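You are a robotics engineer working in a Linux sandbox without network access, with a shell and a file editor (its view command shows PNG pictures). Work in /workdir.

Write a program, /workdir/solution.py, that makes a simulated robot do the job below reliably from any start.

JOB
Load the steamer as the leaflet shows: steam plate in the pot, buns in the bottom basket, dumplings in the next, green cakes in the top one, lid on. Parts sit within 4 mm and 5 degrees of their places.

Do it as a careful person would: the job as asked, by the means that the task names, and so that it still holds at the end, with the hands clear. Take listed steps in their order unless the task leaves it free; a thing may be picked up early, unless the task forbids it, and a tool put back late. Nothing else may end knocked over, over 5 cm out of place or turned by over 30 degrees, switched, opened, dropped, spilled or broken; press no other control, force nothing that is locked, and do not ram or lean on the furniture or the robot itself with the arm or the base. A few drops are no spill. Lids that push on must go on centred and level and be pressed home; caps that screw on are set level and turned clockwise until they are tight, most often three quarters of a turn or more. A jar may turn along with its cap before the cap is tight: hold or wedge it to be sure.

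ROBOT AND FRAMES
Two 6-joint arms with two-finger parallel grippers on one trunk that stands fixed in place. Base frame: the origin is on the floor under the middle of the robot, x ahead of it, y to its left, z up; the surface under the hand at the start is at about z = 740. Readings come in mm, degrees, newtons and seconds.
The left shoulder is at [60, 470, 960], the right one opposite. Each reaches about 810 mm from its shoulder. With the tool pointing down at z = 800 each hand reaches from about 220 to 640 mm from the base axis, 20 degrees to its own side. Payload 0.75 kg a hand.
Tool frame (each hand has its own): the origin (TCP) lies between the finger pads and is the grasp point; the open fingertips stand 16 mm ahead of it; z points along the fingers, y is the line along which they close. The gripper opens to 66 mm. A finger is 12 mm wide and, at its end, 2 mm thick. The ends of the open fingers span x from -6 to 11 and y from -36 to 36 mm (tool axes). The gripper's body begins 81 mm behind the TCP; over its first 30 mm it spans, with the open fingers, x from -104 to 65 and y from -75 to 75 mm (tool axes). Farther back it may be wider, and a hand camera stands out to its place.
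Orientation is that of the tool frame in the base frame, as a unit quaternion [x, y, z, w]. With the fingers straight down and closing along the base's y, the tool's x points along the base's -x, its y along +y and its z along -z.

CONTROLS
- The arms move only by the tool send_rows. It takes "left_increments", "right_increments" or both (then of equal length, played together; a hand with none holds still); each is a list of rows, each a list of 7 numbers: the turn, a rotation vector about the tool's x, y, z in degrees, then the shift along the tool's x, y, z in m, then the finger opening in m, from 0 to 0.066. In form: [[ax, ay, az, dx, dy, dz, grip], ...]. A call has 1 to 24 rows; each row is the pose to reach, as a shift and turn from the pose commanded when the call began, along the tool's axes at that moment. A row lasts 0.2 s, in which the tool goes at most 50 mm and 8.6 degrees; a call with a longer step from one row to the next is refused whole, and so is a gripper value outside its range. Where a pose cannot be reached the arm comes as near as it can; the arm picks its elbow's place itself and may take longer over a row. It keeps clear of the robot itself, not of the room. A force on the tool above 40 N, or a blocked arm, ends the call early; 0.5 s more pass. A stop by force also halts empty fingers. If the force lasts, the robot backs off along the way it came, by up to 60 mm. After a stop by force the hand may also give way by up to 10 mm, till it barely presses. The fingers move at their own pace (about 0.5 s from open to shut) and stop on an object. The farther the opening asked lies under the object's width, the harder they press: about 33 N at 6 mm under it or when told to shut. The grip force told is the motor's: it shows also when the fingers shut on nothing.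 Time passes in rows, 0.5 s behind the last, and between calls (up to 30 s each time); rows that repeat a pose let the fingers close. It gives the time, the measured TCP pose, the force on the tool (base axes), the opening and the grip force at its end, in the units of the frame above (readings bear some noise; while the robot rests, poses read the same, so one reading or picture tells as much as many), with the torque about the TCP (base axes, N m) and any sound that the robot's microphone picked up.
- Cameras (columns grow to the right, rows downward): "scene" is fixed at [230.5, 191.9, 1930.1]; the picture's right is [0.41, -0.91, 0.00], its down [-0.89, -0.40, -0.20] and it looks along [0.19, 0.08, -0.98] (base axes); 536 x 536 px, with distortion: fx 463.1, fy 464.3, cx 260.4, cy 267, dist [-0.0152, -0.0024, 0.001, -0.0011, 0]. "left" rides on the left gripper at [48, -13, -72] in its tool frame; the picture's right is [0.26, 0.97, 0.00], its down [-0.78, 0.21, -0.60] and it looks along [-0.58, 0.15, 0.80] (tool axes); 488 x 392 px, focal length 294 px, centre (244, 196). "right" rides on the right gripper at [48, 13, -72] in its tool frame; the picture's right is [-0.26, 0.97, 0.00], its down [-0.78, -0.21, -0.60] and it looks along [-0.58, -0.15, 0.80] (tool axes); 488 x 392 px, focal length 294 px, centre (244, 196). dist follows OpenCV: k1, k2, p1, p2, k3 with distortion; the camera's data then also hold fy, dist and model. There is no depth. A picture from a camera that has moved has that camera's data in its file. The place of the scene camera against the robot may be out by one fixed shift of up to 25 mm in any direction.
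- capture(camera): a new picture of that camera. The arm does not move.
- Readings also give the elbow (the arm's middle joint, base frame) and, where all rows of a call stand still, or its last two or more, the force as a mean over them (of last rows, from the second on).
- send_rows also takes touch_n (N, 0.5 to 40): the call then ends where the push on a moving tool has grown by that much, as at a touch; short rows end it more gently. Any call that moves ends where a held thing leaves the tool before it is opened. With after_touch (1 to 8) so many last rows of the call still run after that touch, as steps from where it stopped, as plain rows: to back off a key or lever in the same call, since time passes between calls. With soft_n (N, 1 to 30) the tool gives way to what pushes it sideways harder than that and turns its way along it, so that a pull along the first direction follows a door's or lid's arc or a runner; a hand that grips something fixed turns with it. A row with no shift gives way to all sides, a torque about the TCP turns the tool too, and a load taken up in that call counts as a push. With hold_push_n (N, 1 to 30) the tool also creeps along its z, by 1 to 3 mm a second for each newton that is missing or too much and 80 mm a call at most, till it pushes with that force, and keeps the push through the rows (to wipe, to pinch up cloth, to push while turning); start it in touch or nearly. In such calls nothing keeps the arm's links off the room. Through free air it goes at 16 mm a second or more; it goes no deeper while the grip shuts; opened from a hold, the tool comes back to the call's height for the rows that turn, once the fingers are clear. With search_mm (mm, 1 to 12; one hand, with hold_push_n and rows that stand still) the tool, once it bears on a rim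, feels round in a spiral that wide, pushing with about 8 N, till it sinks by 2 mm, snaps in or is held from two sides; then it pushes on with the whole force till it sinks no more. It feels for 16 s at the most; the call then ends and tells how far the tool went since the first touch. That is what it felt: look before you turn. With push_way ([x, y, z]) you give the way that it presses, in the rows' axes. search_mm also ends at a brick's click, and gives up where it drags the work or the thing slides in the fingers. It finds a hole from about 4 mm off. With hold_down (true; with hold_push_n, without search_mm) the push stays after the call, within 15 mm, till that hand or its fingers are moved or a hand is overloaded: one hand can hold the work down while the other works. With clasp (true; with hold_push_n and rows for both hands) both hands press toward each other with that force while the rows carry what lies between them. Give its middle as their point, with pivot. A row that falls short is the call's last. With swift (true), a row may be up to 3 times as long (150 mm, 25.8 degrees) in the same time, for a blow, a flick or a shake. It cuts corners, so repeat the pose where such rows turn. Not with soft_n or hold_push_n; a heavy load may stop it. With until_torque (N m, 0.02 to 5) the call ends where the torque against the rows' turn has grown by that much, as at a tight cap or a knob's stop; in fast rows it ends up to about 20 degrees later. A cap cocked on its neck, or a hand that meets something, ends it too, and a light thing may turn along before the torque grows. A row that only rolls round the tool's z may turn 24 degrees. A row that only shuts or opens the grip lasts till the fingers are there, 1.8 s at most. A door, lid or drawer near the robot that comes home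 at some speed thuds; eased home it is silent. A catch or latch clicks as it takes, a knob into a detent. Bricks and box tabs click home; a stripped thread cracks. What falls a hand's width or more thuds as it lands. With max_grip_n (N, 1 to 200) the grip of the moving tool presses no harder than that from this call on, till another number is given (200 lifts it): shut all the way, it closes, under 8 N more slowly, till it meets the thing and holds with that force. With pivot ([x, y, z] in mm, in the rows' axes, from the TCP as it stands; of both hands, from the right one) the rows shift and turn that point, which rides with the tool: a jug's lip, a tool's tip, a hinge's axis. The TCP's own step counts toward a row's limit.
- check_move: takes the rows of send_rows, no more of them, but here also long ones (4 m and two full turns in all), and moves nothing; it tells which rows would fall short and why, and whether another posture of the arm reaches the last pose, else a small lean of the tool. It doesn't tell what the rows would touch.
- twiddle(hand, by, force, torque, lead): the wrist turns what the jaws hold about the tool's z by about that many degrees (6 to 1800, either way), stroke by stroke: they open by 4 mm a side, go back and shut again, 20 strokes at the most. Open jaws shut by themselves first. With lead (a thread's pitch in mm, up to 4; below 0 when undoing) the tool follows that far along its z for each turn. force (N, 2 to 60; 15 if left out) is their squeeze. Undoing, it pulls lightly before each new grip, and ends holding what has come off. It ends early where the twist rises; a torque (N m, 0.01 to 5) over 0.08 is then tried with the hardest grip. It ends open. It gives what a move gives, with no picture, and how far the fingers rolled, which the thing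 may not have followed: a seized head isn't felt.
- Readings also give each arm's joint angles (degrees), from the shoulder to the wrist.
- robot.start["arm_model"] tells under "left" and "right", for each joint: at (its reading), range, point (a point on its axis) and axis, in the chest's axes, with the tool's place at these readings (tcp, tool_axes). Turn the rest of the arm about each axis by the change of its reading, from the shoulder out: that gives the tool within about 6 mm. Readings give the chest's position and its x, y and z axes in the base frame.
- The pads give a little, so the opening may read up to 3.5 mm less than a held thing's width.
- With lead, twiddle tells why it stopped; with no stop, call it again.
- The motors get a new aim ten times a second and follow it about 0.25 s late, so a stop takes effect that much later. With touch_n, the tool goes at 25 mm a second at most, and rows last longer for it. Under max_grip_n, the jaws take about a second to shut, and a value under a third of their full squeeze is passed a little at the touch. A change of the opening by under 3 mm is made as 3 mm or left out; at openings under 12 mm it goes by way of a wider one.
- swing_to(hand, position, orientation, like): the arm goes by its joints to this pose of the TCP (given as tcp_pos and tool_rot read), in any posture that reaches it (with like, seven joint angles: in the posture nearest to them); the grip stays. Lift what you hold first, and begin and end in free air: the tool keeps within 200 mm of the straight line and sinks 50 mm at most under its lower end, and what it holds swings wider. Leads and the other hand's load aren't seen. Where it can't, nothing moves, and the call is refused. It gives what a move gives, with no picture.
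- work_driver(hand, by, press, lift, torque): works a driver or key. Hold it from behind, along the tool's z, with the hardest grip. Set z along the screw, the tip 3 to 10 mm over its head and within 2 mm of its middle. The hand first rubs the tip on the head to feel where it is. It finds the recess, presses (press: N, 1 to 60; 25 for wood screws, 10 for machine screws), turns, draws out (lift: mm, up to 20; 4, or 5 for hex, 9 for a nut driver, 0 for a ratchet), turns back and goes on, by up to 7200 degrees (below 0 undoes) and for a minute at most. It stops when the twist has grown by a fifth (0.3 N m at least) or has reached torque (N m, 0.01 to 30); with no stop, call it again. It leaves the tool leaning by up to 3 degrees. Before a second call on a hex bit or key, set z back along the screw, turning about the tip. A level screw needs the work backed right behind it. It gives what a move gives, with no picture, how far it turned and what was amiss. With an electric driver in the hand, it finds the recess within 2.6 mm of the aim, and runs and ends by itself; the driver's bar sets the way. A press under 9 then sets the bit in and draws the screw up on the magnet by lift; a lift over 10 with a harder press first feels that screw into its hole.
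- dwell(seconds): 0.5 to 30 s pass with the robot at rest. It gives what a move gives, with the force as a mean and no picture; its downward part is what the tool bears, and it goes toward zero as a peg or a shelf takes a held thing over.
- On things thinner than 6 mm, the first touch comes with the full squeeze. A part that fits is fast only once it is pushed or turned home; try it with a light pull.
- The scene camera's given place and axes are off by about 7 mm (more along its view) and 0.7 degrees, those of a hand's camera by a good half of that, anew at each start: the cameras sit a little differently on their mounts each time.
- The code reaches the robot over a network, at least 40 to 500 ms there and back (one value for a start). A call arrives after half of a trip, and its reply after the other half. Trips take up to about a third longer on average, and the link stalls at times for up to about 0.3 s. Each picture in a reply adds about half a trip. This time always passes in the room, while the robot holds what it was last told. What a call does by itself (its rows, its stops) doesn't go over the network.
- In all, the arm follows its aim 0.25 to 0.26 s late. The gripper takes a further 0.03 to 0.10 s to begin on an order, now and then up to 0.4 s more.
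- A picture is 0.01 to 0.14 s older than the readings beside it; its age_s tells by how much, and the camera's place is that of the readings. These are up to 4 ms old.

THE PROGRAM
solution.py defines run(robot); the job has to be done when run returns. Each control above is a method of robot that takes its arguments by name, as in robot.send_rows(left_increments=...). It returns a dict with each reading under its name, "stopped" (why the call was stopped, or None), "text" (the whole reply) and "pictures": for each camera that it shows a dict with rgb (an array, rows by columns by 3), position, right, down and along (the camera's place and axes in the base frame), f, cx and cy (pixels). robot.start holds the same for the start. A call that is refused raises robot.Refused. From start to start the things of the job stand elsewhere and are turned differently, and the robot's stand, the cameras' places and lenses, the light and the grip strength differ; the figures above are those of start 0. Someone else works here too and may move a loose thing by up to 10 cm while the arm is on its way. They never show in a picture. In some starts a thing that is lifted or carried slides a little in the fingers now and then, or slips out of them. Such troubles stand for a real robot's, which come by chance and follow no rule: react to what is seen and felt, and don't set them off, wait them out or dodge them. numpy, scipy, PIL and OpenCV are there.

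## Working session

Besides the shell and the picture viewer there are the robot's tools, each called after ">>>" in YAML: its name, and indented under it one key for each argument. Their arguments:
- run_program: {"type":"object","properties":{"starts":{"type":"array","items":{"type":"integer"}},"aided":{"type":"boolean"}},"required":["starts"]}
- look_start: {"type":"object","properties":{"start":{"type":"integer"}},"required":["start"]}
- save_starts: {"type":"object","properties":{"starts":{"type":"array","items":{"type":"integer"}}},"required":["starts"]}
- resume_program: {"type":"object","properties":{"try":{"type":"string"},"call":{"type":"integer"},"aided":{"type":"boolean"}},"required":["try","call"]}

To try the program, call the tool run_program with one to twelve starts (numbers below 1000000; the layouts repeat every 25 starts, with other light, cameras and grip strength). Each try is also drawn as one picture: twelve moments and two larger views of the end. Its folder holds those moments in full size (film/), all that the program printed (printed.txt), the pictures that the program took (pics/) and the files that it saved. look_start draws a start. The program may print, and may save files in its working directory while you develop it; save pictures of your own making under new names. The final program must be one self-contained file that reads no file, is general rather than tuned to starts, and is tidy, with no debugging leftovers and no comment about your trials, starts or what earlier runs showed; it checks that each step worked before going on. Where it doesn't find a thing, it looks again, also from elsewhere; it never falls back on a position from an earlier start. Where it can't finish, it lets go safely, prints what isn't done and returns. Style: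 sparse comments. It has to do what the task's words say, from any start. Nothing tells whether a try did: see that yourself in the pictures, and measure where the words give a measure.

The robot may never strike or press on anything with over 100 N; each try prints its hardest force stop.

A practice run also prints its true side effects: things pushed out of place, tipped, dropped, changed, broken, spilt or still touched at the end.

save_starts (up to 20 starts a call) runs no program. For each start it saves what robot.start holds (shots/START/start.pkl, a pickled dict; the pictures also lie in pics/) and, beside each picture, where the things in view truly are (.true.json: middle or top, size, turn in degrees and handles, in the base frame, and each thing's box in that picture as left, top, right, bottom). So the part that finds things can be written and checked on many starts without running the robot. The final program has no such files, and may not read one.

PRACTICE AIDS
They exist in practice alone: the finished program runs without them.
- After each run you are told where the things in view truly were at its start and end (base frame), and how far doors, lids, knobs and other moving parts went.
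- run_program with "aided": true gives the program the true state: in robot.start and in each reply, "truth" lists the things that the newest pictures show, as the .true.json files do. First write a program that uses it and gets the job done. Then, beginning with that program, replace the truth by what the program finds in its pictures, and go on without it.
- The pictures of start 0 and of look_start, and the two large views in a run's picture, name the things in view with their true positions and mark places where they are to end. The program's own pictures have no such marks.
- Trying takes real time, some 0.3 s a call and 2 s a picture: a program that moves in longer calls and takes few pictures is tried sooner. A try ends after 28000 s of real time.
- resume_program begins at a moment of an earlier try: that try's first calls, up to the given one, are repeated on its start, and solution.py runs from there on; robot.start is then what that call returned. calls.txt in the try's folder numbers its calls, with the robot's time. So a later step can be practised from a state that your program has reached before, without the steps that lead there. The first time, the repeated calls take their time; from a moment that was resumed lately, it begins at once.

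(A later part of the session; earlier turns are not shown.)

```bash
cd /workdir; cat src/b_zfit.py
```

```text
# ---------------------------------------------------------------- things and their outlines

class Shape:
    """A solid of revolution standing on its origin.

    solids: rings of (inner radius, outer radius, bottom, top) that fill it
    edges:  circles of (radius, height, colour inside or None) that show in a picture
    dome:   (radius, height) profile of a convex part of one colour
    """

    def __init__(self, solids, edges=(), dome=(), colour=None):
        self.solids, self.edges, self.colour = np.array(solids, float), edges, colour
        self.radius, self.height = self.solids[:, 1].max(), self.solids[:, 3].max()
        self.dome = np.vstack([circle(40) * r + UP * z for r, z in dome] + [np.zeros((0, 3))])
        self.skin = np.vstack([circle(max(8, int(r / 3))) * r + UP * z for _, r, *ends in solids for z in ends])


SHAPES = {
    'pot': Shape([(0, 74, 5, 74), (70.5, 77, 50, 90), (70.5, 88.5, 86, 90), (70.5, 74, 90, 97)],
                 [(70.6, 97, None), (75.4, 94, None), (88.6, 90, None), (57.7, 74, None), (74.5, 5.5, 'red')]),
    'basket': Shape([(70.5, 82.5, 0, 45), (70.5, 74, 45, 52), (0, 71, 0, 13)],
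                    [(70.5, 52, None), (75.7, 49.5, None), (82.6, 45, None), (82.2, 0, 'bamboo')]),
    'plate': Shape([(0, 67, 0, 3), (0, 8.6, 0, 22)], [(67, 2.8, None)], [(8.5, 3.5), (8.6, 20.2), (6.8, 22)], 'black'),
    'lid': Shape([(0, 82.5, 0, 24), (0, 12.5, 0, 46)], [(82.7, 24, None), (77, 24, None), (82.3, 0, 'bamboo')],
                 [(12.4, 24), (12.6, 43), (10, 46)], 'wood'),
    'bun': Shape([(0, 24.5, 4, 19), (0, 19, 0, 25), (0, 11, 0, 33)], (),
                 [(17, 0), (21.7, 3), (24.6, 8), (25, 12), (24.2, 17), (21.5, 23.3), (15.3, 28.7), (8, 32)], 'bun'),
    'dumpling': Shape([(0, 17.5, 0, 30.5)], [(13.1, 30.7, 'filling')],
                      [(13, 0), (16.8, 4.2), (18, 11), (17.4, 18), (17.4, 30.2)], 'dumpling'),
    'cake': Shape([(0, 19, 0, 20.2)], [(9.4, 20.5, None), (7, 20.5, None)],
                  [(17.3, 0), (18.5, 3), (19.1, 8), (19.4, 13), (18, 18), (14.5, 20.6)], 'cake'),
}
FOOD = {'bun': 4, 'dumpling': 5, 'cake': 5}
FLOOR, SLAT_PITCH = 13.5, 15.55


def upright(axis):
    """The shortest turn from the vertical to this axis."""
    way = np.cross(UP, axis)
    return Rot.from_rotvec(unit(way + [1e-9, 0, 0]) * np.arctan2(norm(way), axis[2])).as_matrix()


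class Thing:
    def __init__(self, kind, pos, axis=UP):
        self.kind, self.shape = kind, SHAPES[kind]
        self.pos, self.axis = np.array(pos, float), np.array(axis, float)
        self.yaw, self.match, self.points = None, 0., 0

    @property
    def middle(self):
        return self.pos + self.axis * self.shape.height / 2

    @property
    def tilt(self):
        return np.degrees(np.arccos(np.clip(self.axis[2], -1, 1)))

    def copy(self):
        return Thing(self.kind, self.pos, self.axis)

    def become(self, other):
        self.pos, self.axis = other.pos, other.axis

    def put(self, points):
        return self.pos + points @ upright(self.axis).T

    def distances(self, points):
        """Signed distances to each of its solids, along a new first axis."""
        rel = points - self.pos
        z = rel @ self.axis
        r = np.sqrt(np.maximum((rel * rel).sum(-1) - z * z, 0))
        return np.array([box(np.maximum(r - r1, r0 - r if r0 else -99), np.maximum(z - z1, z0 - z))
                         for r0, r1, z0, z1 in self.shape.solids])


def box(a, b):
    return np.hypot(np.maximum(a, 0), np.maximum(b, 0)) + np.minimum(np.maximum(a, b), 0)


def hidden(points, eye, things):
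    steps = points[:, None] + unit(eye - points)[:, None] * np.r_[2:30:2., 30:200:5.][:, None]
    blocked = np.zeros(len(points), bool)
    for thing in things:
        if norm(steps[::4, ::4] - thing.middle).min() < 1.2 * thing.shape.radius + 25:
            blocked |= (thing.distances(steps) < -.5).any((0, 2))
    return blocked


def curves(thing, view):
    """The closed curves that the thing shows in this view, with the colour inside each."""
    shape = thing.shape
    if len(shape.dome):
        cloud = thing.put(shape.dome)
        px = view.project(cloud)
        hull = cv2.convexHull(px.astype(np.float32), returnPoints=False)[:, 0]
        hull = np.r_[hull, hull[0]]
        along = np.r_[0, np.cumsum(norm(np.diff(px[hull], axis=0)))]
        at = np.arange(48) * along[-1] / 48
        yield np.transpose([np.interp(at, along, c) for c in cloud[hull].T]), shape.colour, False
    for r, z, colour in shape.edges:
        near = norm(thing.put(circle(12) * r + UP * z) - view.pos).min() < 150
        yield thing.put(circle(20 if r < 30 else 200 if near else 80) * r + UP * z), colour, True


def evidence(thing, views, others, modes, share):
    """For each visible outline point: how each mode moves it, and the edges found along its normal."""
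    found = []
    for view in views:
        if unit(thing.middle - view.pos) @ view.axes[:, 2] < .3:
            continue
        for points, colour, own in curves(thing, view):
            px = view.project(points)
            way = unit(np.roll(px, -1, 0) - np.roll(px, 1, 0))
            normal = way[:, ::-1] * [1, -1]
            normal *= np.sign((normal * (px - px.mean(0))).sum())
            seen = (sample(view.free, px) > .9) & ((points - view.pos) @ view.axes[:, 2] > 20)
            if seen.any():
                seen[seen] = ~hidden(points[seen], view.pos, list(others) + [thing] * own)
            if seen.any():
                points, px, normal = points[seen], px[seen], normal[seen]
                moves = modes[:, None, :3] + np.cross(np.radians(modes[:, None, 3:]), points - thing.middle)
                found.append((view, colour, px, normal, 20 * ((view.project(points + moves / 20) - px) * normal).sum(2).T))
    if not found:
        return np.zeros((0, 5)), None, None
    lever = np.vstack([f[4] for f in found])
    reach = int(np.clip(2.5 * share * np.percentile(norm(lever), 90), 4, 60)) + 4
    offsets, strengths = np.arange(-reach, reach + .1, .5), []
    for view, colour, px, normal, _ in found:
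        strip = px[:, None] + normal[:, None] * offsets[:, None]
        slope = norm(np.gradient(np.sqrt(sample(view.image, strip, cv2.BORDER_REPLICATE)), axis=1))
        peak = (slope == maximum_filter(slope, (1, 5))) & (sample(view.free, strip) > .9)
        strength = peak * slope ** 2 / (slope ** 2 + .008 ** 2)
        if colour:
            like = sample(view.colour(colour), strip)
            strength *= ramp(np.roll(like, 5, 1), 0, .6) * ramp(np.roll(like, 5, 1) - np.roll(like, -5, 1), -.15, .45)
        strengths.append(strength)
    return lever, offsets, np.vstack(strengths)


def climb(lever, offsets, strength, guesses, prior):
    """Mean-shift ascent of pose changes on the edges found. Returns the best and its share of edges met."""
    rows = np.arange(len(lever))
    for blur in [b for b in (8, 4, 2) if b < offsets[-1] / 4] + [1.2, 1.]:
        gap = offsets[:, None] - offsets
        kernel = np.exp(-.5 * (gap / blur) ** 2)
        mass, pull = strength @ kernel, strength @ (kernel * gap)
        for _ in range(6):
            moved = guesses @ lever.T
            at = np.clip(np.rint((moved - offsets[0]) * 2).astype(int), 0, len(offsets) - 1)
            met = mass[rows, at]
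            weight = met / (met + .15) * .25 / max(blur / 1.5, 1) * (abs(moved) < offsets[-1])
            target = offsets[at] + pull[rows, at] / (met + 1e-6)
            normal = (lever.T * weight[:, None]) @ lever + np.eye(len(prior))
            guesses = np.linalg.solve(normal, ((weight * target) @ lever + prior)[..., None])[..., 0]
    met = np.minimum(met, 1).sum(1)
    best = np.argmax(met - ((guesses - prior) ** 2).sum(1))
    return guesses[best], met[best] / len(lever)


def fit(thing, views, others=(), side=4., up=3., tilt=3., modes=None):
    """The pose near the thing's that best explains the views.

    It may differ by about the given spreads, or along modes: rows of a shift and a turn about its middle.
    """
    if modes is None:
        modes = block_diag(np.diag([side, side, up]), upright(thing.axis)[:, :2].T * tilt)
    now, total, dice = thing.copy(), np.zeros(len(modes)), np.random.default_rng(0)
    for share in (1, .25, .05):
        lever, offsets, strength = evidence(now, views, others, modes, share)
        if len(lever) < 12:
            break
        guesses = np.vstack([0 * total, dice.normal(size=(int(40 * share), len(modes))) * share])
        step, now.match = climb(lever, offsets, strength, guesses, -total)
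        total = total + step
        now.axis, now.points = turn(total @ modes[:, 3:]) @ thing.axis, len(lever)
        now.pos = thing.middle + total @ modes[:, :3] - now.axis * now.shape.height / 2
    return now


def worth(thing):
    return thing.points * (thing.match - .45)


def fit_tumbled(thing, views, others):
    """As fit, for a thing that may lean, and for food that may lie on its side or upside down."""
    best = fit(thing, views, others, side=5, up=5, tilt=10 if thing.kind in FOOD else 2)
    if best.match > .72 or best.points < 30:
        return best
    axes = np.vstack([circle(8), unit(circle(5) + UP), UP, -UP]) if thing.kind in FOOD else unit(circle(6) + 5 * UP)
    guesses = [Thing(thing.kind, best.middle - axis * thing.shape.height / 2, axis) for axis in axes]
    spreads = (3, 3, 16) if thing.kind in FOOD else (7, 7, 5)
    return max([best] + [fit(guess, views, others, *spreads) for guess in guesses], key=worth)


# ---------------------------------------------------------------- finding things

CELL = 3.
GRID = np.mgrid[150:900:CELL, -600:930:CELL, 0:1][..., 0].transpose(1, 2, 0)


def overhead(views, z, layer):
    """The mean over the views of a layer laid on the level z, and how many views see each cell."""
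    total, count, points = 0., 0., GRID + UP * z
    for view in views:
        px, ray = view.project(points), view.pos - points
        weight = sample(view.free, px) * ramp(norm(ray), 750, 550) * ramp(unit(ray)[..., 2], .3, .5)
        total, count = total + weight * layer(view, px), count + weight
    return total / (count + .05), count


def colour_map(views, name, z):
    return overhead(views, z, lambda view, px: sample(view.colour(name), px))


def grain(view, px):
    """Direction of edges as a doubled angle, so that both polarities agree."""
    dx, dy = np.gradient(np.sqrt(sample(view.image, px, cv2.BORDER_REPLICATE)), axis=(0, 1))
    doubled = ((dx + 1j * dy) ** 2).sum(-1)
    return doubled / (abs(doubled) + .03 ** 2)


def band(field, inner, outer, order=0):
    k = (np.mgrid[-45:46, -45:46] * CELL * [[[1]], [[1j]]]).sum(0)
    inside = (abs(k) >= inner) & (abs(k) <= outer)
    return fftconvolve(field, inside * np.exp(-1j * order * np.angle(k)) / inside.sum(), 'same').real


def candidates(kind, views, level):
    shape = SHAPES[kind]
    r = shape.radius
    if kind in FOOD:
        like, count = colour_map(views, kind, level + shape.height / 2)
        score, least = (band(like, 0, .7 * r) - band(like, 1.5 * r, 2 * r)) * (count > .5), .25
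    else:
        r, z, _ = shape.edges[0]
        score, least = band(overhead(views, level + z, grain)[0], r - 4, r + 4, 2), .07
        score *= ramp(band(colour_map(views, 'bamboo', level + z)[0], 0, 60), *((.2, .4) if kind in ('basket', 'lid') else (.5, .3)))
    peaks = (score == maximum_filter(score, int(1.4 * r / CELL))) & (score > least)
    return [(s, Thing(kind, pos + UP * level)) for s, pos in zip(score[peaks], GRID[peaks])]


def facing(thing, views, most=5):
    """The nearest views that show the thing."""
    shown = [v for v in views if sample(v.free, v.project(thing.put(thing.shape.skin))).mean() > .3]
    return sorted(shown, key=lambda v: norm(v.pos - thing.middle))[:most]


def clash(a, b):
    if (a.kind in FOOD) != (b.kind in FOOD):
        piece, part = (a, b) if a.kind in FOOD else (b, a)
        return part.distances(piece.middle).min() < 4
    level = abs(a.middle[2] - b.middle[2]) < (a.shape.height + b.shape.height) / 2 - 12
    return level and norm((a.middle - b.middle)[:2]) < .8 * (a.shape.radius + b.shape.radius)


def detect(kind, views, others, levels=(TABLE,), most=1):
    """New things of this kind that stand on about these levels, best first."""
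    rise = BOARD / 2 if kind in FOOD else 0
    guesses, found = [], []
    for _, guess in sorted(sum([candidates(kind, views, z + rise) for z in levels], []), key=lambda c: -c[0]):
        if len(guesses) < most + 5 and not any(clash(guess, other) for other in guesses + list(others)):
            guesses.append(guess)
    for guess in guesses:
        if sum(t.match > .72 for t in found) < most:
            found.append(fit_tumbled(guess, facing(guess, views), others))
    kept = []
    for thing in sorted(found, key=lambda t: -t.match * t.points ** .15):
        if thing.points > 30 and thing.match > .56 and not any(clash(thing, other) for other in kept + list(others)):
            kept.append(thing)
    return kept[:most]


def visible(view, points, things):
    flat = points.reshape(-1, 3)
    return ((sample(view.free, view.project(flat)) > .9) & ~hidden(flat, view.pos, things)).reshape(points.shape[:-1])


def slat_direction(basket, views):
    floor = np.mgrid[-60:61:2., -60:61:2., 0:1].reshape(3, -1).T
    floor = floor[norm(floor) < 62]
    waves = np.exp(2j * np.pi / SLAT_PITCH * floor @ circle(720)[180:540].T)
    points, power = basket.put(floor + UP * FLOOR), np.zeros(360)
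    for view in views:
        seen = visible(view, points, [basket])
        if seen.any():
            light = np.sqrt(sample(view.image, view.project(points[seen])).mean(1))
            power += abs((light - light.mean()) @ waves[seen]) ** 2
    return np.argmax(power) / 2


def handle_direction(pot, views):
    points = pot.pos + np.array([circle(720) * r + UP * z for r, z in ((91, 68), (95, 68), (99, 67))])
    seen = np.array([visible(view, points, [pot]) for view in views])
    dark = np.array([sample(view.colour('black'), view.project(points)) for view in views])
    ring = ((dark - .4) * seen).sum((0, 1)).reshape(2, 360).sum(0)
    return np.argmax(sum(np.roll(ring, k) * ramp(abs(k), 34, 14) for k in range(-34, 35))) / 2


def red_wall(view, pot):
    """Where the middle of the pot's red wall shows, or None."""
    red = (view.colour('red') * view.free > .5).astype(np.uint8)
    stats, centres = (a[1:] for a in cv2.connectedComponentsWithStats(red)[2:])
    rays = np.c_[(centres - CENTRE) / FOCAL, np.ones(len(centres))] @ view.axes.T
    spots = view.pos + rays * (pot.pos[2] + 40 - view.pos[2]) / rays[:, 2:]
    areas = stats[:, cv2.CC_STAT_AREA] * (norm(spots - pot.middle) < 240)
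    return spots[np.argmax(areas)] if (areas > 150).any() else None
```

```bash
cd /workdir; cat src/c_arm.py; cat src/d_room.py
```

```text
# ---------------------------------------------------------------- one arm

# Friction holds a joint within a band about its sagged command. Degrees, and degrees per m of lever.
SAG = np.array([[0, -.26, .2, 0, .05, 0], [0, 3.6, .15, 6.4, 4.3, 0]])
BAND = np.array([[.15, .13, .31, .11, .14, .18], [0, 2., .24, 1.3, 1.3, 0]])


class Arm:
    def __init__(self, robot, hand):
        self.robot, self.hand = robot, hand
        self.other = self.load = self.grasp = self.taken_at = None
        self.cal, self.shift, self.bias = np.zeros(12), np.zeros(3), np.zeros(6)
        self.grey = np.full(3, 115.)
        self.note(robot.start)
        self.aim, self.opening = self.q, OPEN

    def note(self, reply):
        q = np.radians(np.array(reply[self.hand + '_joint angles'])[[0, 1, 3, 4, 5, 6]])
        q[[0, 3, 5]] *= -SIDE[self.hand]
        fine = inverse(self.hand, np.array(reply[self.hand + '_tcp_pos']), forward(self.hand, q)[1])
        self.q = fine if np.abs(fine - q).max() < .005 else q
        self.width = reply[self.hand + '_gripper_width']

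    def pose(self, q=None):
        """Where the tool really is at these joint readings."""
        pos, rot = forward(self.hand, (self.q if q is None else q) + np.radians(self.cal[:6]))
        return pos + self.shift, rot

    def joints(self, pos, rot):
        return inverse(self.hand, pos - self.shift, rot) - np.radians(self.cal[:6])

    def carried(self, load):
        """Where a thing is that is given in the tool's frame."""
        pos, rot = self.pose()
        return Thing(load.kind, pos + rot @ load.pos, rot @ load.axis)

    def mount(self):
        return CAM_POS[self.hand] + self.cal[6:9], turn(self.cal[9:]) @ CAM_ROT[self.hand]

    def camera(self, q):
        (pos, rot), (at, axes) = self.pose(q), self.mount()
        return pos + rot @ at, rot @ axes

    def unhidden(self, width):
        """Mask of the pixels that the fingers leave free."""
        mask = np.ones(SIZE[::-1], np.uint8)
        for finger in fingers(FINGER_HULL, width):
            cv2.fillConvexPoly(mask, cv2.convexHull(project(finger, *self.mount()).round().astype(np.int32)), 0)
        return cv2.erode(mask, np.ones((7, 7)), borderValue=0).astype(np.float32)

    def look(self):
        return View(self, self.robot.capture(camera=self.hand)['pictures'][self.hand])

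    def swing(self, q):
        pos, rot = forward(self.hand, q)
        self.command(q, self.robot.swing_to, hand=self.hand, position=pos.tolist(),
                     orientation=Rot.from_matrix(rot).as_quat().tolist())

    def command(self, aim, control, **arguments):
        try:
            reply = control(**arguments)
        except self.robot.Refused as refusal:
            raise Trouble(refusal)
        self.aim = aim
        for arm in (self, self.other):
            arm.note(reply)
            if reply['stopped']:
                arm.aim, arm.bias = arm.q, np.zeros(6)
        if self.load and (self.width < 5 or 'left the tool' in (reply['stopped'] or '')):
            raise Slip('the %s slipped out of the fingers' % self.load.kind)
        if reply['stopped']:
            raise Trouble('the %s arm was %s' % (self.hand, reply['stopped'].split(';')[0]))

    def play(self, q):
        """How far the joints sag at this posture, and half the width of their friction band."""
        _, wrist, rot = links(self.hand, q + np.vstack([np.zeros(6), np.eye(6)]) / 1000)
        height = wrist[:, 2] + rot[:, 2, 2] * HAND / 2
        lever = height[0] - height[1:]
        return np.radians(SAG[0] + SAG[1] * lever) + self.bias, np.radians(BAND[0] + BAND[1] * abs(lever))

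    def strides(self, path, mm, degrees):
        pos, rot = forward(self.hand, path)
        angle = Rot.from_matrix(np.swapaxes(rot[:-1], 1, 2) @ rot[1:]).magnitude()
        angle = np.degrees(np.maximum(angle, np.abs(np.diff(path, axis=0)).max(1)))
        return np.maximum(norm(np.diff(pos, axis=0)) / mm, angle / degrees) + 1e-6

    def follow(self, path, pace=30., touching=False):
        """Runs along joint waypoints, leading by the friction band, and ends with the command in its middle."""
        path = np.vstack([self.q, path])
        along = np.r_[0, np.cumsum(self.strides(path, pace, 3 + pace / 10))]
        n = int(np.ceil(along[-1])) + 1
        speed = np.minimum(1, np.minimum(np.arange(1, n + 1) / 2.5, np.arange(n, 0, -1) / 3.5))
        at = np.cumsum(speed) / speed.sum() * along[-1]
        steps, aims = np.transpose([np.interp(at, along, joint) for joint in path.T]), []
        for q, earlier in zip(steps, np.vstack([path[[0] * 4], steps])):
            sag, band = self.play(q)
            aims.append(q - sag + np.clip(4 * (q - earlier), -band, band))
        self.send(aims + aims[-1:] * 3 + [path[-1] - sag])
        if not touching:
            self.bias += np.clip(.3 * (self.q - path[-1]), -.003, .003)
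        dbg('   follow', self.hand, n, self.pose()[0] - self.pose(path[-1])[0], np.degrees(self.q - path[-1]), self.width, np.degrees(self.bias))

    def line(self, pos, rot, pace=12.):
        """Moves the tool straight to this pose."""
        here, now = self.pose()
        share = np.linspace(0, 1, 9)[1:, None]
        swing = Rot.from_matrix(rot @ now.T).as_rotvec(degrees=True)
        path = self.joints(here + share * (pos - here), turn(share * swing) @ now)
        if not in_range(path[-1], np.radians(5)):
            raise Trouble('a pose is out of reach')
        self.follow(path, pace)

    def raised(self, q, height):
        """These joints with the tool lifted by the shoulder alone."""
        return q - np.eye(6)[1] * height / norm((forward(self.hand, q)[0] - shoulder(self.hand))[:2])

    def settle(self, q, within, point=np.zeros(3)):
        """Corrects till a point that rides with the tool is that close to where these joints put it."""
        goal, axes = self.pose(q)
        for _ in range(5):
            pos, rot = self.pose()
            if norm((pos - goal + (rot - axes) @ point) * [1, 1, .3]) < within:
                break
            self.follow([q], 12.)

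    def lower(self, height):
        self.follow([self.raised(self.q, -height)], 4., touching=True)

    def set_fingers(self, opening, **options):
        self.opening = opening
        for _ in range(4):
            before = self.width
            self.send([self.aim] * 3, **options)
            if abs(self.width - before) < .5 or abs(self.width - opening) < 1:
                break

    def send(self, aims, **options):
        aims = np.vstack([self.aim, aims])
        parts = np.ceil(self.strides(aims, 46., 8.)).astype(int)
        aims = np.vstack([np.linspace(a, b, n + 1)[1:] for a, b, n in zip(aims, aims[1:], parts)])
        for batch in np.array_split(aims, int(np.ceil(len(aims) / 24))):
            (start, axes), (pos, rot) = forward(self.hand, self.aim), forward(self.hand, batch)
            rows = np.c_[Rot.from_matrix(axes.T @ rot).as_rotvec(degrees=True),
                         (pos - start) @ axes / 1000, np.full(len(batch), self.opening / 1000)]
            self.command(batch[-1], self.robot.send_rows, **{self.hand + '_increments': rows.tolist()}, **options)


# ---------------------------------------------------------------- the room and what fits in it

def finger_points():
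    back = np.r_[0:53:6.5, 60, 70, 82]
    middle, half = 3 - .05 * back, np.minimum(6 + .33 * back, 31)
    inner, outer = .1 * back, np.minimum(2 + .42 * back, 27)
    return np.vstack([np.c_[middle + k * half, y, 16.5 - back]
                      for k, y in ((-1, inner), (1, inner), (-1, outer), (0, outer), (1, outer))])


FINGER_POINTS = finger_points()
HAND_BALLS = np.array([(x, y, -91, 15) for x in (-16, 8) for y in range(-63, 64, 21)]
                      + [(47, -13, -84, 13), (47, 13, -84, 13), (52, 0, -98, 14), (30, 0, -98, 16)]
                      + [(x, 0, -116, 25) for x in (-91, -65, -40)] + [(0, 0, z, 33) for z in (-125, -160, -200)], float)
PLATFORM = 165., 840.


def body(arm, q, width, load=None):
    """Centres and radii of balls that cover the hand, its load and the forearm."""
    elbow, wrist, rot = links(arm.hand, q + np.radians(arm.cal[:6]))
    points = np.vstack(fingers(FINGER_POINTS, width) + ([] if load is None else [load.put(load.shape.skin)]))
    balls = np.vstack([np.c_[points, np.zeros(len(points))], HAND_BALLS])
    hand = wrist[:, None] + (balls[:, :3] + UP * HAND) @ np.swapaxes(rot, 1, 2)
    fore = wrist[:, None] + (elbow - wrist)[:, None] * np.linspace(.15, 1, 6)[:, None]
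    return np.concatenate([hand, fore], 1) + arm.shift, np.r_[balls[:, 3], [42] * 6]


class Room:
    def __init__(self):
        self.things = []
        self.board = self.leaflet = self.extent = None

    def but(self, *things):
        return [t for t in self.things if t not in things]

    def off_board(self, points):
        if self.board is None:
            return np.full(points.shape[:-1], 999.)
        centre, axes, half = self.board
        return box(*np.moveaxis(abs((points[..., :2] - centre) @ axes) - half, -1, 0))

    def level(self, points):
        return TABLE + BOARD * (self.off_board(points) < 0)

    def gaps(self, points, radii, things):
        """For each set of balls, its distance to each obstacle."""
        x, y, z = np.moveaxis(points, -1, 0)
        gaps = [z - self.level(points) + 4, box(x - PLATFORM[0], z - PLATFORM[1])]
        if self.leaflet is not None:
            normal, offset, middle = self.leaflet
            gaps.append(box(points @ normal - offset, np.maximum(abs(y - middle) - 250, z - TABLE - 300)) - 8)
        gaps = list((np.array(gaps) - radii).min(2))
        for thing in things:
            close = norm(points - thing.middle) - radii < np.hypot(thing.shape.radius, thing.shape.height / 2) + 45
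            if close.any():
                near = np.full((len(thing.shape.solids),) + close.shape, 45.)
                near[:, close] = thing.distances(points[close]) - np.broadcast_to(radii, close.shape)[close]
                gaps.extend(near.min(2))
                if thing.kind == 'pot':
                    gaps.append((box(norm((points - thing.pos)[..., :2]) - 102, abs(z - thing.pos[2] - 70) - 5) - radii).min(1) + 2)
        return np.array(gaps)

    def rate(self, arm, pos, rot, ways, width, things, margin=0., load=None):
        """Cost of tool poses, each with the straight ways into it: infinite where out of reach."""
        shape, ways = pos.shape[:-1], [np.broadcast_to(w, pos.shape).reshape(-1, 3) for w in ways]
        pos, rot = pos.reshape(-1, 3), rot.reshape(-1, 3, 3)
        q = np.array([arm.joints(pos + way, rot) for way in [0] + ways])
        ok, cost = in_range(q).all(0), np.full(len(pos), np.inf)
        if ok.any():
            q = q[:, ok]
            swept = [q[0]] + [q[0] + (end - q[0]) * k for end in q[1:] for k in (.4, 1)]
            gaps = self.gaps(*body(arm, np.vstack(swept), width, load), things)
            gaps = gaps.reshape(len(gaps), len(swept), -1).min(1) - margin
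            d = np.degrees(q)
            cost[ok] = (10 * np.exp(-np.maximum(gaps, -30) / 3).sum(0)
                        + (1.5 * ramp(d[..., 2], 45, 29) + 3 * ramp(d[..., 4], 35, 12)
                           + (d[..., 3] / 80) ** 2 + (d[..., 5] / 130) ** 2).max(0))
        return cost.reshape(shape)

    def route(self, arm, goal, things):
        """Joint waypoints to the goal that keep the hand and its load clear."""
        def stations(q):
            pos, rot = arm.pose(q)
            inward = unit((shoulder(arm.hand) - pos) * [1, 1, 0])
            ways = [0 * UP] + [turn(UP * angle) @ inward * back for back in (50, 110, 180) for angle in (0, 50, -50)]
            near = arm.joints(np.array([pos + UP * up + way for up in (0, 40, 80, 130, 190, 260) for way in ways]), rot)[1:]
            return np.vstack([q, near[in_range(near)]])

        def length(a, b):
            return np.hypot(norm(arm.pose(a)[0] - arm.pose(b)[0]), 80 * norm(a - b))

        def clearance(path):
            return self.gaps(*body(arm, path, max(arm.width, arm.opening), arm.load), things).min(0)

        @functools.lru_cache(None)
        def shortfall(a, b):
            path = np.linspace(nodes[a], nodes[b], int(length(nodes[a], nodes[b]) / 15) + 2)
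            wanted = np.minimum(ends[0] + .25 * length(path, arm.q), ends[1] + .25 * length(path, goal))
            return max((np.minimum(wanted - 3, 24) - clearance(path)).max(), 0) if len(path) > 2 else 0.

        ends = clearance(np.array([arm.q, goal]))
        outs, ins = stations(arm.q), stations(goal)
        nodes, best = np.vstack([outs, ins]), (np.inf, np.inf, None)
        total = length(outs, arm.q)[:, None] + length(outs[:, None], ins) + length(ins, goal)
        for i, j in zip(*np.unravel_index(np.argsort(total, axis=None), total.shape)):
            lack, legs = 0., [(0, i), (len(outs) + j, len(outs)), (i, len(outs) + j)]
            for leg in legs:
                if total[i, j] + 60 * lack < best[0]:
                    lack = max(lack, shortfall(*leg))
            if total[i, j] + 60 * lack < best[0]:
                best = total[i, j] + 60 * lack, lack, (legs[0], legs[2], legs[1])
        dbg('   route', best[2], float(best[1]), ends, shortfall.cache_info().misses)
        if best[1] > 15:
            raise Trouble('no clear way for the %s arm' % arm.hand)
        return np.vstack([np.linspace(nodes[a], nodes[b], 9)[1:] for a, b in best[2]])


def find_board(views):
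    like, count = colour_map(views, 'blue', TABLE + BOARD)
    blue = cv2.morphologyEx(((like > .5) & (count > .5)).astype(np.uint8), cv2.MORPH_OPEN, np.ones((5, 5)))
    if blue.sum() < 1000:
        return None
    centre, size, angle = cv2.minAreaRect(GRID[blue > 0][:, :2].astype(np.float32))
    return np.array(centre), about(2, np.radians(angle))[:2, :2], np.array(size) / 2 + CELL / 2


def find_leaflet(points, pot):
    rel = points - pot.pos
    points = points[(rel[:, 2] > 40) & (rel[:, 0] > 110) & (rel[:, 0] < 420) & (abs(rel[:, 1]) < 320)]
    if len(points) < 12:
        return None
    middle = np.median(points, axis=0)
    rel = points - middle
    a, b, c = least_squares(lambda v: np.r_[rel[:, 0] - rel[:, 1:] @ v[:2] - v[2], 20 * v[:2]], [0, .5, 0],
                            loss='cauchy', f_scale=4).x
    normal = unit(np.array([-1, a, b]))
    return normal, normal @ (middle + [c, 0, 0]), np.mean(np.percentile(points[:, 1], [5, 95]))


# ---------------------------------------------------------------- grasps

PINCH = np.array([3., 0., 9.])
# Radius and height of the spot that is pinched, its width, the force.
GRIPS = {'plate': (0, 13.5, 17, 25), 'lid': (0, 35, 25, 30), 'basket': (76.5, 29, 12, 40),
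         'bun': (0, 13, 49, 4), 'dumpling': (0, 16, 35, 4), 'cake': (0, 12, 38, 4)}
YAWS = np.arange(0, 360, 10.)
APPROACH, LIFT = 45., 50.


def tumbled(thing):
    return thing.kind in FOOD and thing.tilt > 40


def grasps(thing):
    """Tool poses in the thing's own frame, and a cost for each."""
    radius, height = GRIPS[thing.kind][:2]
    lean, side = np.arange(-12, 55, 6.), 0
    if radius:
        lean, side = np.array(list(itertools.product(np.arange(-18, 19, 6.), (1, -1)))).T
    cost = (lean / (8 if radius else 28)) ** 2
    if tumbled(thing):
        lean = np.arange(-174, 181, 6.)
        lean = lean[abs(abs(lean) - thing.tilt) < 58]
        height, cost = min(height, thing.shape.height - height), 0 * lean
    rot = tool(0, lean)
    return np.outer(side, [0, radius, 0]) + UP * height - rot @ PINCH, rot, cost


def tipped(shape, pos, rot, tip):
    """These tool poses once the thing is tipped about the fingers' line, so that they stand steeper."""
    if not tip:
        return pos, rot
    lean = np.degrees(np.arctan2(-rot[:, 2, 0], -rot[:, 2, 2]))
    spin = turn(rot[..., 1] * np.where(lean > 6, tip, -tip)[:, None])
    return np.einsum('gij,gj->gi', spin, pos) - np.outer((spin[:, 2] @ shape.dome.T).min(1), UP), spin @ rot


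def around(thing, pos, rot, yaws):
    """Tool poses for each of these grasps, turned about the thing's axis by each yaw."""
    spin = upright(thing.axis) @ about(2, np.radians(yaws))
    return thing.pos + np.einsum('yij,gj->gyi', spin, pos), spin @ rot[:, None]


def heading(rot):
    return np.degrees(np.arctan2(-rot[..., 0, 1], rot[..., 1, 1]))


def between(a, b):
    return np.degrees(Rot.from_matrix(np.swapaxes(a, -1, -2) @ b).magnitude())
```

```bash
cd /workdir; sed -n 1,360p src/e_job.py
```

```text
# ---------------------------------------------------------------- the job

# Tool poses that sweep each arm's side of the table: x, y, z, yaw, lean, roll.
SURVEY = {
    'left': [(330, 700, 1010, 0, -12, 0), (400, 680, 1000, -30, -8, -15), (330, 600, 1020, -20, 10, 12),
             (430, 560, 1000, -55, 0, -20), (300, 480, 1020, 15, -15, -15), (380, 450, 1030, -25, 22, 10),
             (230, 400, 1020, -25, -18, 10), (420, 360, 1010, 0, 20, -18), (400, 280, 1000, 30, 0, -22),
             (330, 260, 1000, -20, 0, 22), (450, 220, 1010, -70, 0, 18), (300, 230, 1000, -60, -10, -15),
             (230, 130, 1000, -15, -20, 12), (370, 90, 1000, 15, 20, 0), (340, 40, 990, 45, 0, -20),
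             (290, 50, 980, -50, -5, 20)],
    'right': [(250, -480, 1010, 20, -15, -10), (400, -480, 1010, 35, 0, -20), (520, -430, 1000, 45, 10, 15),
              (360, -450, 1000, 70, 0, 18), (480, -340, 1010, 50, 22, -10), (520, -260, 1000, 95, -5, -15),
              (400, -280, 1010, 10, 0, 20), (240, -280, 1010, 20, -18, -12), (330, -220, 1000, 60, 0, 20),
              (480, -160, 1010, 25, 25, -10), (400, -140, 1000, 60, 10, -22), (230, -100, 1000, 15, -20, -12),
              (370, -70, 1000, -5, 15, 12), (350, -50, 1010, 40, 22, -15), (300, -20, 1000, 15, 5, 22),
              (330, -100, 990, 80, -5, 10)]}
# From its resting pose the right camera watches the pot.
REST = {'left': (290, 560, 1060, 0, 0), 'right': (400, -470, 1020, 90, 20)}
COUNT = {'pot': 1, 'lid': 1, 'basket': 3, 'plate': 1, **FOOD}
# Where the leaflet puts things: height on the part below, and the foods' radius and first angle from the far handle.
SEAT = {('plate', 'pot'): 74., ('basket', 'pot'): 90., ('basket', 'basket'): 45., ('lid', 'basket'): 45.}
RINGS = {'bun': (41., 45.), 'dumpling': (44., 36.), 'cake': (44., 36.)}
# The tilt from which food falls back on its foot.
RIGHTS_ITSELF = {'bun': 55., 'dumpling': 20., 'cake': 35.}
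EASY, BEARABLE = 22., 45.
TRIES = 9
# A pot farther than this from the left shoulder is slid nearer, by at most so much.
FAR, SLIDE = 585., 42.


class Place:
    """Where a thing is to be let go: on a part of the steamer, or freely on the table."""

    def __init__(self, kind, offset, base=None, yaw=None, tip=0.):
        self.kind, self.offset, self.base, self.yaw, self.tip = kind, np.array(offset, float), base, yaw, tip
        self.nudge, self.misses = np.zeros(3), 0

    def thing(self):
        return Thing(self.kind, self.offset + (self.base.pos if self.base else 0))

    def missed(self, thing):
        """Leads the next attempt against this one's error."""
        self.misses += 1
        off = (thing.pos - self.thing().pos) * [1, 1, 0]
        if norm(off) < 6:
            self.nudge = .6 * self.nudge - .4 * off


def half_turn(angle):
    return (angle + 90) % 180 - 90


def apart(a, b):
    return norm((a.pos - b.pos)[:2])


class Job:
    def __init__(self, robot):
        self.robot, self.room = robot, Room()
        self.left, self.right = self.arms = Arm(robot, 'left'), Arm(robot, 'right')
        self.left.other, self.right.other = self.right, self.left
        self.active, self.stack, self.pot_known = None, [], False
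        self.wall = np.array([-14., -58., 40.])
        self.dice = np.random.default_rng(1)
        self.to_do = ['steam plate', 'bottom basket', 'buns', 'middle basket', 'dumplings', 'top basket', 'cakes', 'lid']

    # ------------------------------------------------------------ moving about

    def rest(self, arm):
        return arm.joints(np.array(REST[arm.hand][:3]), tool(*REST[arm.hand][3:]))

    def travel(self, arm, q):
        if self.active not in (None, arm):
            self.travel(self.active, self.rest(self.active))
        self.active = arm
        if not arm.load:
            arm.opening = OPEN
        arm.follow(self.room.route(arm, q, self.room.things))

    def view(self, arm, thing, aim=None, like=None, used=(), towards=None):
        """A picture with the thing at about `aim` in the tool's frame, and the tool turned about as given.

        It is taken away from the places used before, or from about the direction given.
        """
        yaw, lean, far = np.mgrid[0:360:15., -15:61:15., 1:3.1:.5].reshape(3, -1)
        rot, radius = tool(yaw, lean), thing.shape.radius
        pos = thing.middle - np.einsum('nij,nj->ni', rot, np.outer(far, aim or (5 - .5 * radius, 0, 70 + radius)))
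        cost = self.room.rate(arm, pos, rot, [], OPEN, self.room.things, margin=10)
        cost += 5 * (far - 1) + (lean / 40) ** 2 + between(rot, arm.pose()[1] if like is None else like) / 40
        eye = pos + rot @ arm.mount()[0]
        for other in used:
            cost += 6 * ramp(unit(eye - thing.middle) @ unit(other - thing.middle), np.cos(.5), 1)
        if towards is not None:
            cost += 30 * norm(unit(eye - thing.middle) - towards)
        order, skin = np.argsort(cost)[:25], thing.put(thing.shape.skin[::3] * [.9, .9, 1] + UP * 2)
        best = min(order, key=lambda i: cost[i] + 12 * hidden(skin, eye[i], self.room.but(thing)).mean())
        if cost[best] > 120:
            raise Trouble('the %s cannot be looked at' % thing.kind)
        self.travel(arm, arm.joints(pos[best], rot[best]))
        return arm.look()

    def views(self, arm, thing, count):
        views = []
        for _ in range(count):
            views.append(self.view(arm, thing, used=[v.pos for v in views]))
        return views

    def nearer_arm(self, thing):
        return self.left if thing.pos[1] > 0 or (self.active is self.left and thing.pos[1] > -80) else self.right

    # ------------------------------------------------------------ mapping

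    def sweep(self, arm, jitter=0.):
        views = []
        for station in SURVEY[arm.hand]:
            station = station + self.dice.uniform(-1, 1, 6) * jitter * [25, 25, 10, 10, 5, 5]
            q = arm.joints(station[:3], tool(*station[3:]))
            if in_range(q) and self.room.gaps(*body(arm, q[None], OPEN), self.room.things).min() > 25:
                self.travel(arm, q)
                views.append(arm.look())
        return views

    def spot_all(self, views):
        found = []
        for kind, count in COUNT.items():
            found += detect(kind, views, found, most=count)
        return found

    def align(self, arm, found, known):
        """Levels the arm's frame on the table and lays it over what the other arm has seen."""
        flat = [t for t in found if t.tilt < 6 and abs(self.room.off_board(t.pos)) > 15]
        pairs = [(t.pos, k.pos) for t in found for k in known if t.kind == k.kind and norm(t.pos - k.pos) < 35]
        pairs, feet = np.reshape(pairs, (-1, 2, 3)), np.reshape([t.pos for t in flat], (-1, 3))

        def moved(points, v):
            rel = points - shoulder(arm.hand)
            pitched = rel + np.radians(v[1]) * np.cross(unit(np.cross(UP, rel)), rel)
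            return shoulder(arm.hand) + pitched @ turn(UP * v[0]).T + v[2:]

        def errors(v):
            return np.r_[moved(feet, v)[:, 2] - self.room.level(feet),
                         (moved(pairs[:, 0], v) - pairs[:, 1])[:, :2].ravel() / 2, v / [1, .4, 8, 8, 6]]

        v = least_squares(errors, np.zeros(5), loss='soft_l1').x
        arm.cal[:2] += v[:2]
        arm.shift = arm.shift + v[2:]
        dbg('align', arm.hand, v, len(pairs), errors(v)[:len(feet)])

    def survey(self):
        for arm in self.arms[::-1]:
            arm.swing(self.rest(arm))
        views, features = {}, []
        for arm in self.arms:
            views[arm] = []
            for jitter in (0., 1., 1.):
                views[arm] += self.sweep(arm, jitter)
                points, doubt = calibrate(arm, views[arm])
                dbg('calibrated', arm.hand, len(points), float(doubt), arm.cal)
                if doubt < .45:
                    break
            else:
                raise Trouble('the %s camera could not be calibrated' % arm.hand)
            features.append(points)
            arm.grey = table_grey(views[arm])
            for view in views[arm]:
                view.update()
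            self.room.board = find_board(views[arm])
            self.align(arm, self.spot_all(views[arm]), self.room.things)
            for view in views[arm]:
                view.update()
            self.merge(arm, self.spot_all(views[arm]), views[arm])
        self.room.board = find_board(views[self.left] + views[self.right])
        self.room.extent = cv2.convexHull(np.float32([t.pos[:2] for t in self.room.things]))
        self.stack = self.stock('pot', 1)[:1]
        if not self.stack:
            raise Trouble('the pot cannot be found')
        self.room.leaflet = find_leaflet(np.vstack(features), self.stack[0])
        dbg('board', self.room.board, 'leaflet', self.room.leaflet)
        for t in self.room.things: dbg('thing', t.kind, t.middle, float(t.tilt), float(t.match), t.points, t.yaw)
        for kind, count in COUNT.items():
            self.stock(kind, count - (kind == 'pot'))

    def merge(self, arm, found, views):
        for thing in found:
            twins = [t for t in self.room.things if clash(t, thing)]
            if not twins:
                self.room.things.append(thing)
                if thing.kind == 'basket':
                    thing.yaw = slat_direction(thing, facing(thing, views))
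            elif twins[0].kind == thing.kind in ('plate', *FOOD) and thing.pos[1] * SIDE[arm.hand] > 0:
                twins[0].become(thing)

    def levels(self, kind):
        """The heights at which a thing of this kind can have come to lie."""
        top = [t for t in self.stack if t.kind != 'plate' or kind in FOOD][-1:]
        if kind in FOOD:
            return [z + k for z in [TABLE] + [t.pos[2] + FLOOR - BOARD / 2 for t in top] for k in (0, 20)]
        return [TABLE + 4, TABLE + 22] + [t.pos[2] + SEAT.get((kind, t.kind), 0) + 4 for t in top]

    def loose(self, kind):
        return [t for t in self.room.but(*self.stack) if t.kind == kind]

    def stock(self, kind, count):
        """The loose things of this kind, after a look all over the table if there are too few."""
        for arm in self.arms:
            missing = count - len(self.loose(kind))
            if missing > 0:
                dbg('STOCK', kind, missing, arm.hand)
                views = self.sweep(arm, 1.)
                if self.stack and arm is self.left:
                    views += self.views(arm, self.stack[-1], 2)
                self.merge(arm, detect(kind, views, self.room.things, self.levels(kind), missing), views)
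        return self.loose(kind)

    def lying_on(self, part):
        return [t for t in self.room.things if t.kind in FOOD and t.middle[2] > part.pos[2]
                and norm((t.middle - part.pos)[:2]) < part.shape.radius - 8]

    def refit(self, thing, views, least=.5, **spreads):
        """Updates the thing from the views. False if it is not there, None if they do not show its place."""
        seen = fit(thing, views, self.room.but(thing), **spreads)
        dbg('  refit', thing.kind, seen.middle, seen.middle - thing.middle, 'tilt', float(seen.tilt), 'match', float(seen.match), seen.points) if seen.points else None
        if seen.points < 20:
            return None
        if seen.match > least:
            thing.become(seen)
        return seen.match > least

    def search(self, thing):
        """Looks around for a thing that is no longer where it was, and drops it from the map if it is gone."""
        dbg('SEARCH', thing.kind, thing.pos)
        arm, others, views = self.nearer_arm(thing), self.room.but(thing), []
        centre = Thing('lid', thing.pos)
        for _ in range(5):
            views.append(self.view(arm, centre, (-40, 0, 180), used=[v.pos for v in views]))
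            found = detect(thing.kind, views, others, self.levels(thing.kind)) if len(views) > 1 else []
            if found:
                thing.become(found[0])
                dbg('found', thing.middle, float(thing.tilt), float(found[0].match), found[0].points)
                close = self.views(self.nearer_arm(thing), thing, 3)
                seen = fit_tumbled(thing, close, others)
                dbg('examined', seen.middle, float(seen.tilt), float(seen.match), seen.points)
                if seen.match > .5:
                    thing.become(seen)
                    if thing.kind == 'basket':
                        thing.yaw = slat_direction(thing, close)
                    return
        self.room.things.remove(thing)
        raise Trouble('a %s is gone from its place' % thing.kind)

    # ------------------------------------------------------------ planning

    def pick_costs(self, arm, thing, things, roomy=(18, 8)):
        pos, rot = around(thing, *grasps(thing)[:2], YAWS)
        ways, width = [-rot[..., 2] * APPROACH, UP * LIFT], GRIPS[thing.kind][2]
        return np.array([self.room.rate(arm, pos, rot, ways, min(width + k, OPEN), things + [thing]) for k in roomy])

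    def put_costs(self, arm, place, things, pos, rot, yaws=YAWS):
        goal = place.thing()
        pos, rot = around(goal, *tipped(goal.shape, pos, rot, place.tip), yaws)
        return self.room.rate(arm, pos, rot, [UP * LIFT], GRIPS[goal.kind][2] + 7, things)

    def plan(self, arm, thing, place):
        """Cost, tool pose and opening of the best grasp that also serves at the place."""
        others, (pos, rot, cost) = self.room.but(thing), grasps(thing)
        pick = self.pick_costs(arm, thing, others) + cost[:, None]
        put = self.put_costs(arm, place, others, pos, rot, YAWS + (0 if place.yaw is None else place.yaw - thing.yaw))
        any_way = put.min(1, keepdims=True)
        if place.yaw is not None:
            any_way = np.minimum(any_way + 20, np.minimum(put, np.roll(put, len(YAWS) // 2, 1)))
        total = pick + any_way
        k, g, y = np.unravel_index(np.argmin(total), total.shape)
        pos, rot = around(thing, pos[g:g + 1], rot[g:g + 1], YAWS[y:y + 1])
        dbg('  plan', arm.hand, thing.kind, 'grasp', int(g), 'yaw', float(YAWS[y]), 'cost', float(pick[k, g, y]), float(total[k, g, y]))
        return total[k, g, y], pos[0, 0], rot[0, 0], min(GRIPS[thing.kind][2] + (18, 8)[k], OPEN)

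    def level_spots(self, radius):
        spots = GRID[::4, ::4].reshape(-1, 3)
        edge = self.room.off_board(spots)
        on_table = np.array([cv2.pointPolygonTest(self.room.extent, tuple(s[:2]), True) > 0 for s in spots])
        spots = spots[(edge < -28) | (on_table & (edge > radius + 8))]
        return spots + np.outer(self.room.level(spots), UP)

    def best_relay(self, thing, place, things, tip=0., drop=0.):
        """Cost, arm, place and food in the way for bringing the thing to where the left arm can take it on."""
        pos, rot, cost = grasps(Thing(thing.kind, thing.pos))
        final = self.put_costs(self.left, place, things, pos, rot).min(1) + cost
        pos, rot, cost = grasps(thing)
        spots = self.level_spots(thing.shape.radius)
        gaps = np.array([norm((spots - t.pos)[:, :2]) - t.shape.radius - 14 * (t.kind == 'pot')
                         for t in things]) - thing.shape.radius
        movable = [thing.kind not in FOOD and t.kind in FOOD and t in self.room.things for t in things]
        cleared = (gaps < 10) & np.array(movable)[:, None]
        room = np.where(cleared, 99, gaps).min(0)
        crowding = np.where(room > 8, 8 * np.exp(-abs(room) / (60 if tumbled(thing) else 12)), np.inf)
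        crowding += 6 * cleared.sum(0) + norm(spots - thing.pos) / 80
        best = np.inf, None, None, []
        for arm in self.arms:
            pick, tried = self.pick_costs(arm, thing, things).min((0, 2)) + cost, []
            far = np.array([norm((spots - shoulder(hand))[:, :2]) for hand in ('left', arm.hand)])
            for i in np.argsort(crowding + (np.maximum(far - 560, 0) ** 2).sum(0) / 2500):
                if len(tried) < 10 and pick.min() + crowding[i] < best[0] and all(norm(spots[i] - s) > 25 for s in tried):
                    tried.append(spots[i])
                    there = Place(thing.kind, spots[i] + UP * drop, tip=tip)
                    rest = list(itertools.compress(things, ~cleared[:, i]))
                    total = ((pick + self.put_costs(arm, there, rest, pos, rot).min(1)).min() + crowding[i]
                             + (self.pick_costs(self.left, Thing(thing.kind, spots[i]), rest, (18,)).min((0, 2)) + final).min())
                    if total < best[0]:
                        best = total, arm, there, list(itertools.compress(things, cleared[:, i]))
        dbg('  relay', thing.kind, tip, drop, float(best[0]), best[1] and best[1].hand, best[2] and best[2].offset, [t.kind for t in best[3]])
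        return best

    # ------------------------------------------------------------ handling

    def approach(self, arm, thing, place):
        """Brings the open fingers before the thing and measures it. Returns the tool pose and opening that grasp it."""
        cost, pos, rot, opening = self.plan(arm, thing, place)
        views = [self.view(arm, thing, like=rot, used=[pos - rot[..., 2] * APPROACH + rot @ arm.mount()[0]])]
        tilt = {'dumpling': 8., 'cake': 8.}.get(thing.kind, 2.)
        for attempt in range(5):
            before = thing.middle
            if not (self.refit(thing, views, .4, side=4. if attempt else 7., up=3. if attempt else 2., tilt=tilt)
                    and fit(thing, views[-1:], self.room.but(thing), side=2., up=2., tilt=2.).match > .4):
                self.search(thing)
                raise Trouble('the %s had been moved' % thing.kind)
            if thing.kind == 'basket':
                thing.yaw = slat_direction(thing, views)
            pos = pos + thing.middle - before
            if attempt and norm(pos - arm.pose()[0] - rot[..., 2] * APPROACH) < 9:
                return pos, rot, opening
            for other in self.room.but(thing, *self.stack):
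                if apart(other, thing) < 110 + thing.shape.radius:
                    if self.refit(other, views[-1:], .3, side=4., up=1.5, tilt=2.) is False:
                        self.confirm(other)
            cost, pos, rot, opening = self.plan(arm, thing, place)
            if cost > 4 * BEARABLE:
                raise Trouble('the %s cannot be grasped there' % thing.kind)
            self.travel(arm, arm.joints(pos - rot[..., 2] * APPROACH, rot))
            views[1:] = [arm.look()]
        raise Trouble('the %s does not keep still' % thing.kind)

    def confirm(self, thing):
        if not self.refit(thing, self.views(self.nearer_arm(thing), thing, 1), side=4., up=2., tilt=4.):
            self.search(thing)

    def take(self, arm, thing, place):
        pos, rot, opening = self.approach(arm, thing, place)
        radius, _, width, force = GRIPS[thing.kind]
        arm.set_fingers(opening)
        arm.line(pos, rot)
        for _ in range(3):
            arm.set_fingers(0., max_grip_n=force)
            if arm.width < width + 2.5:
                break
            arm.lower(-2.)
        dbg('grasped', thing.kind, arm.width, (arm.pose()[0] - pos) @ rot)
        if not width - 3.3 < arm.width < width + 2.5:
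            raise Trouble('the grasp missed the %s' % thing.kind)
```

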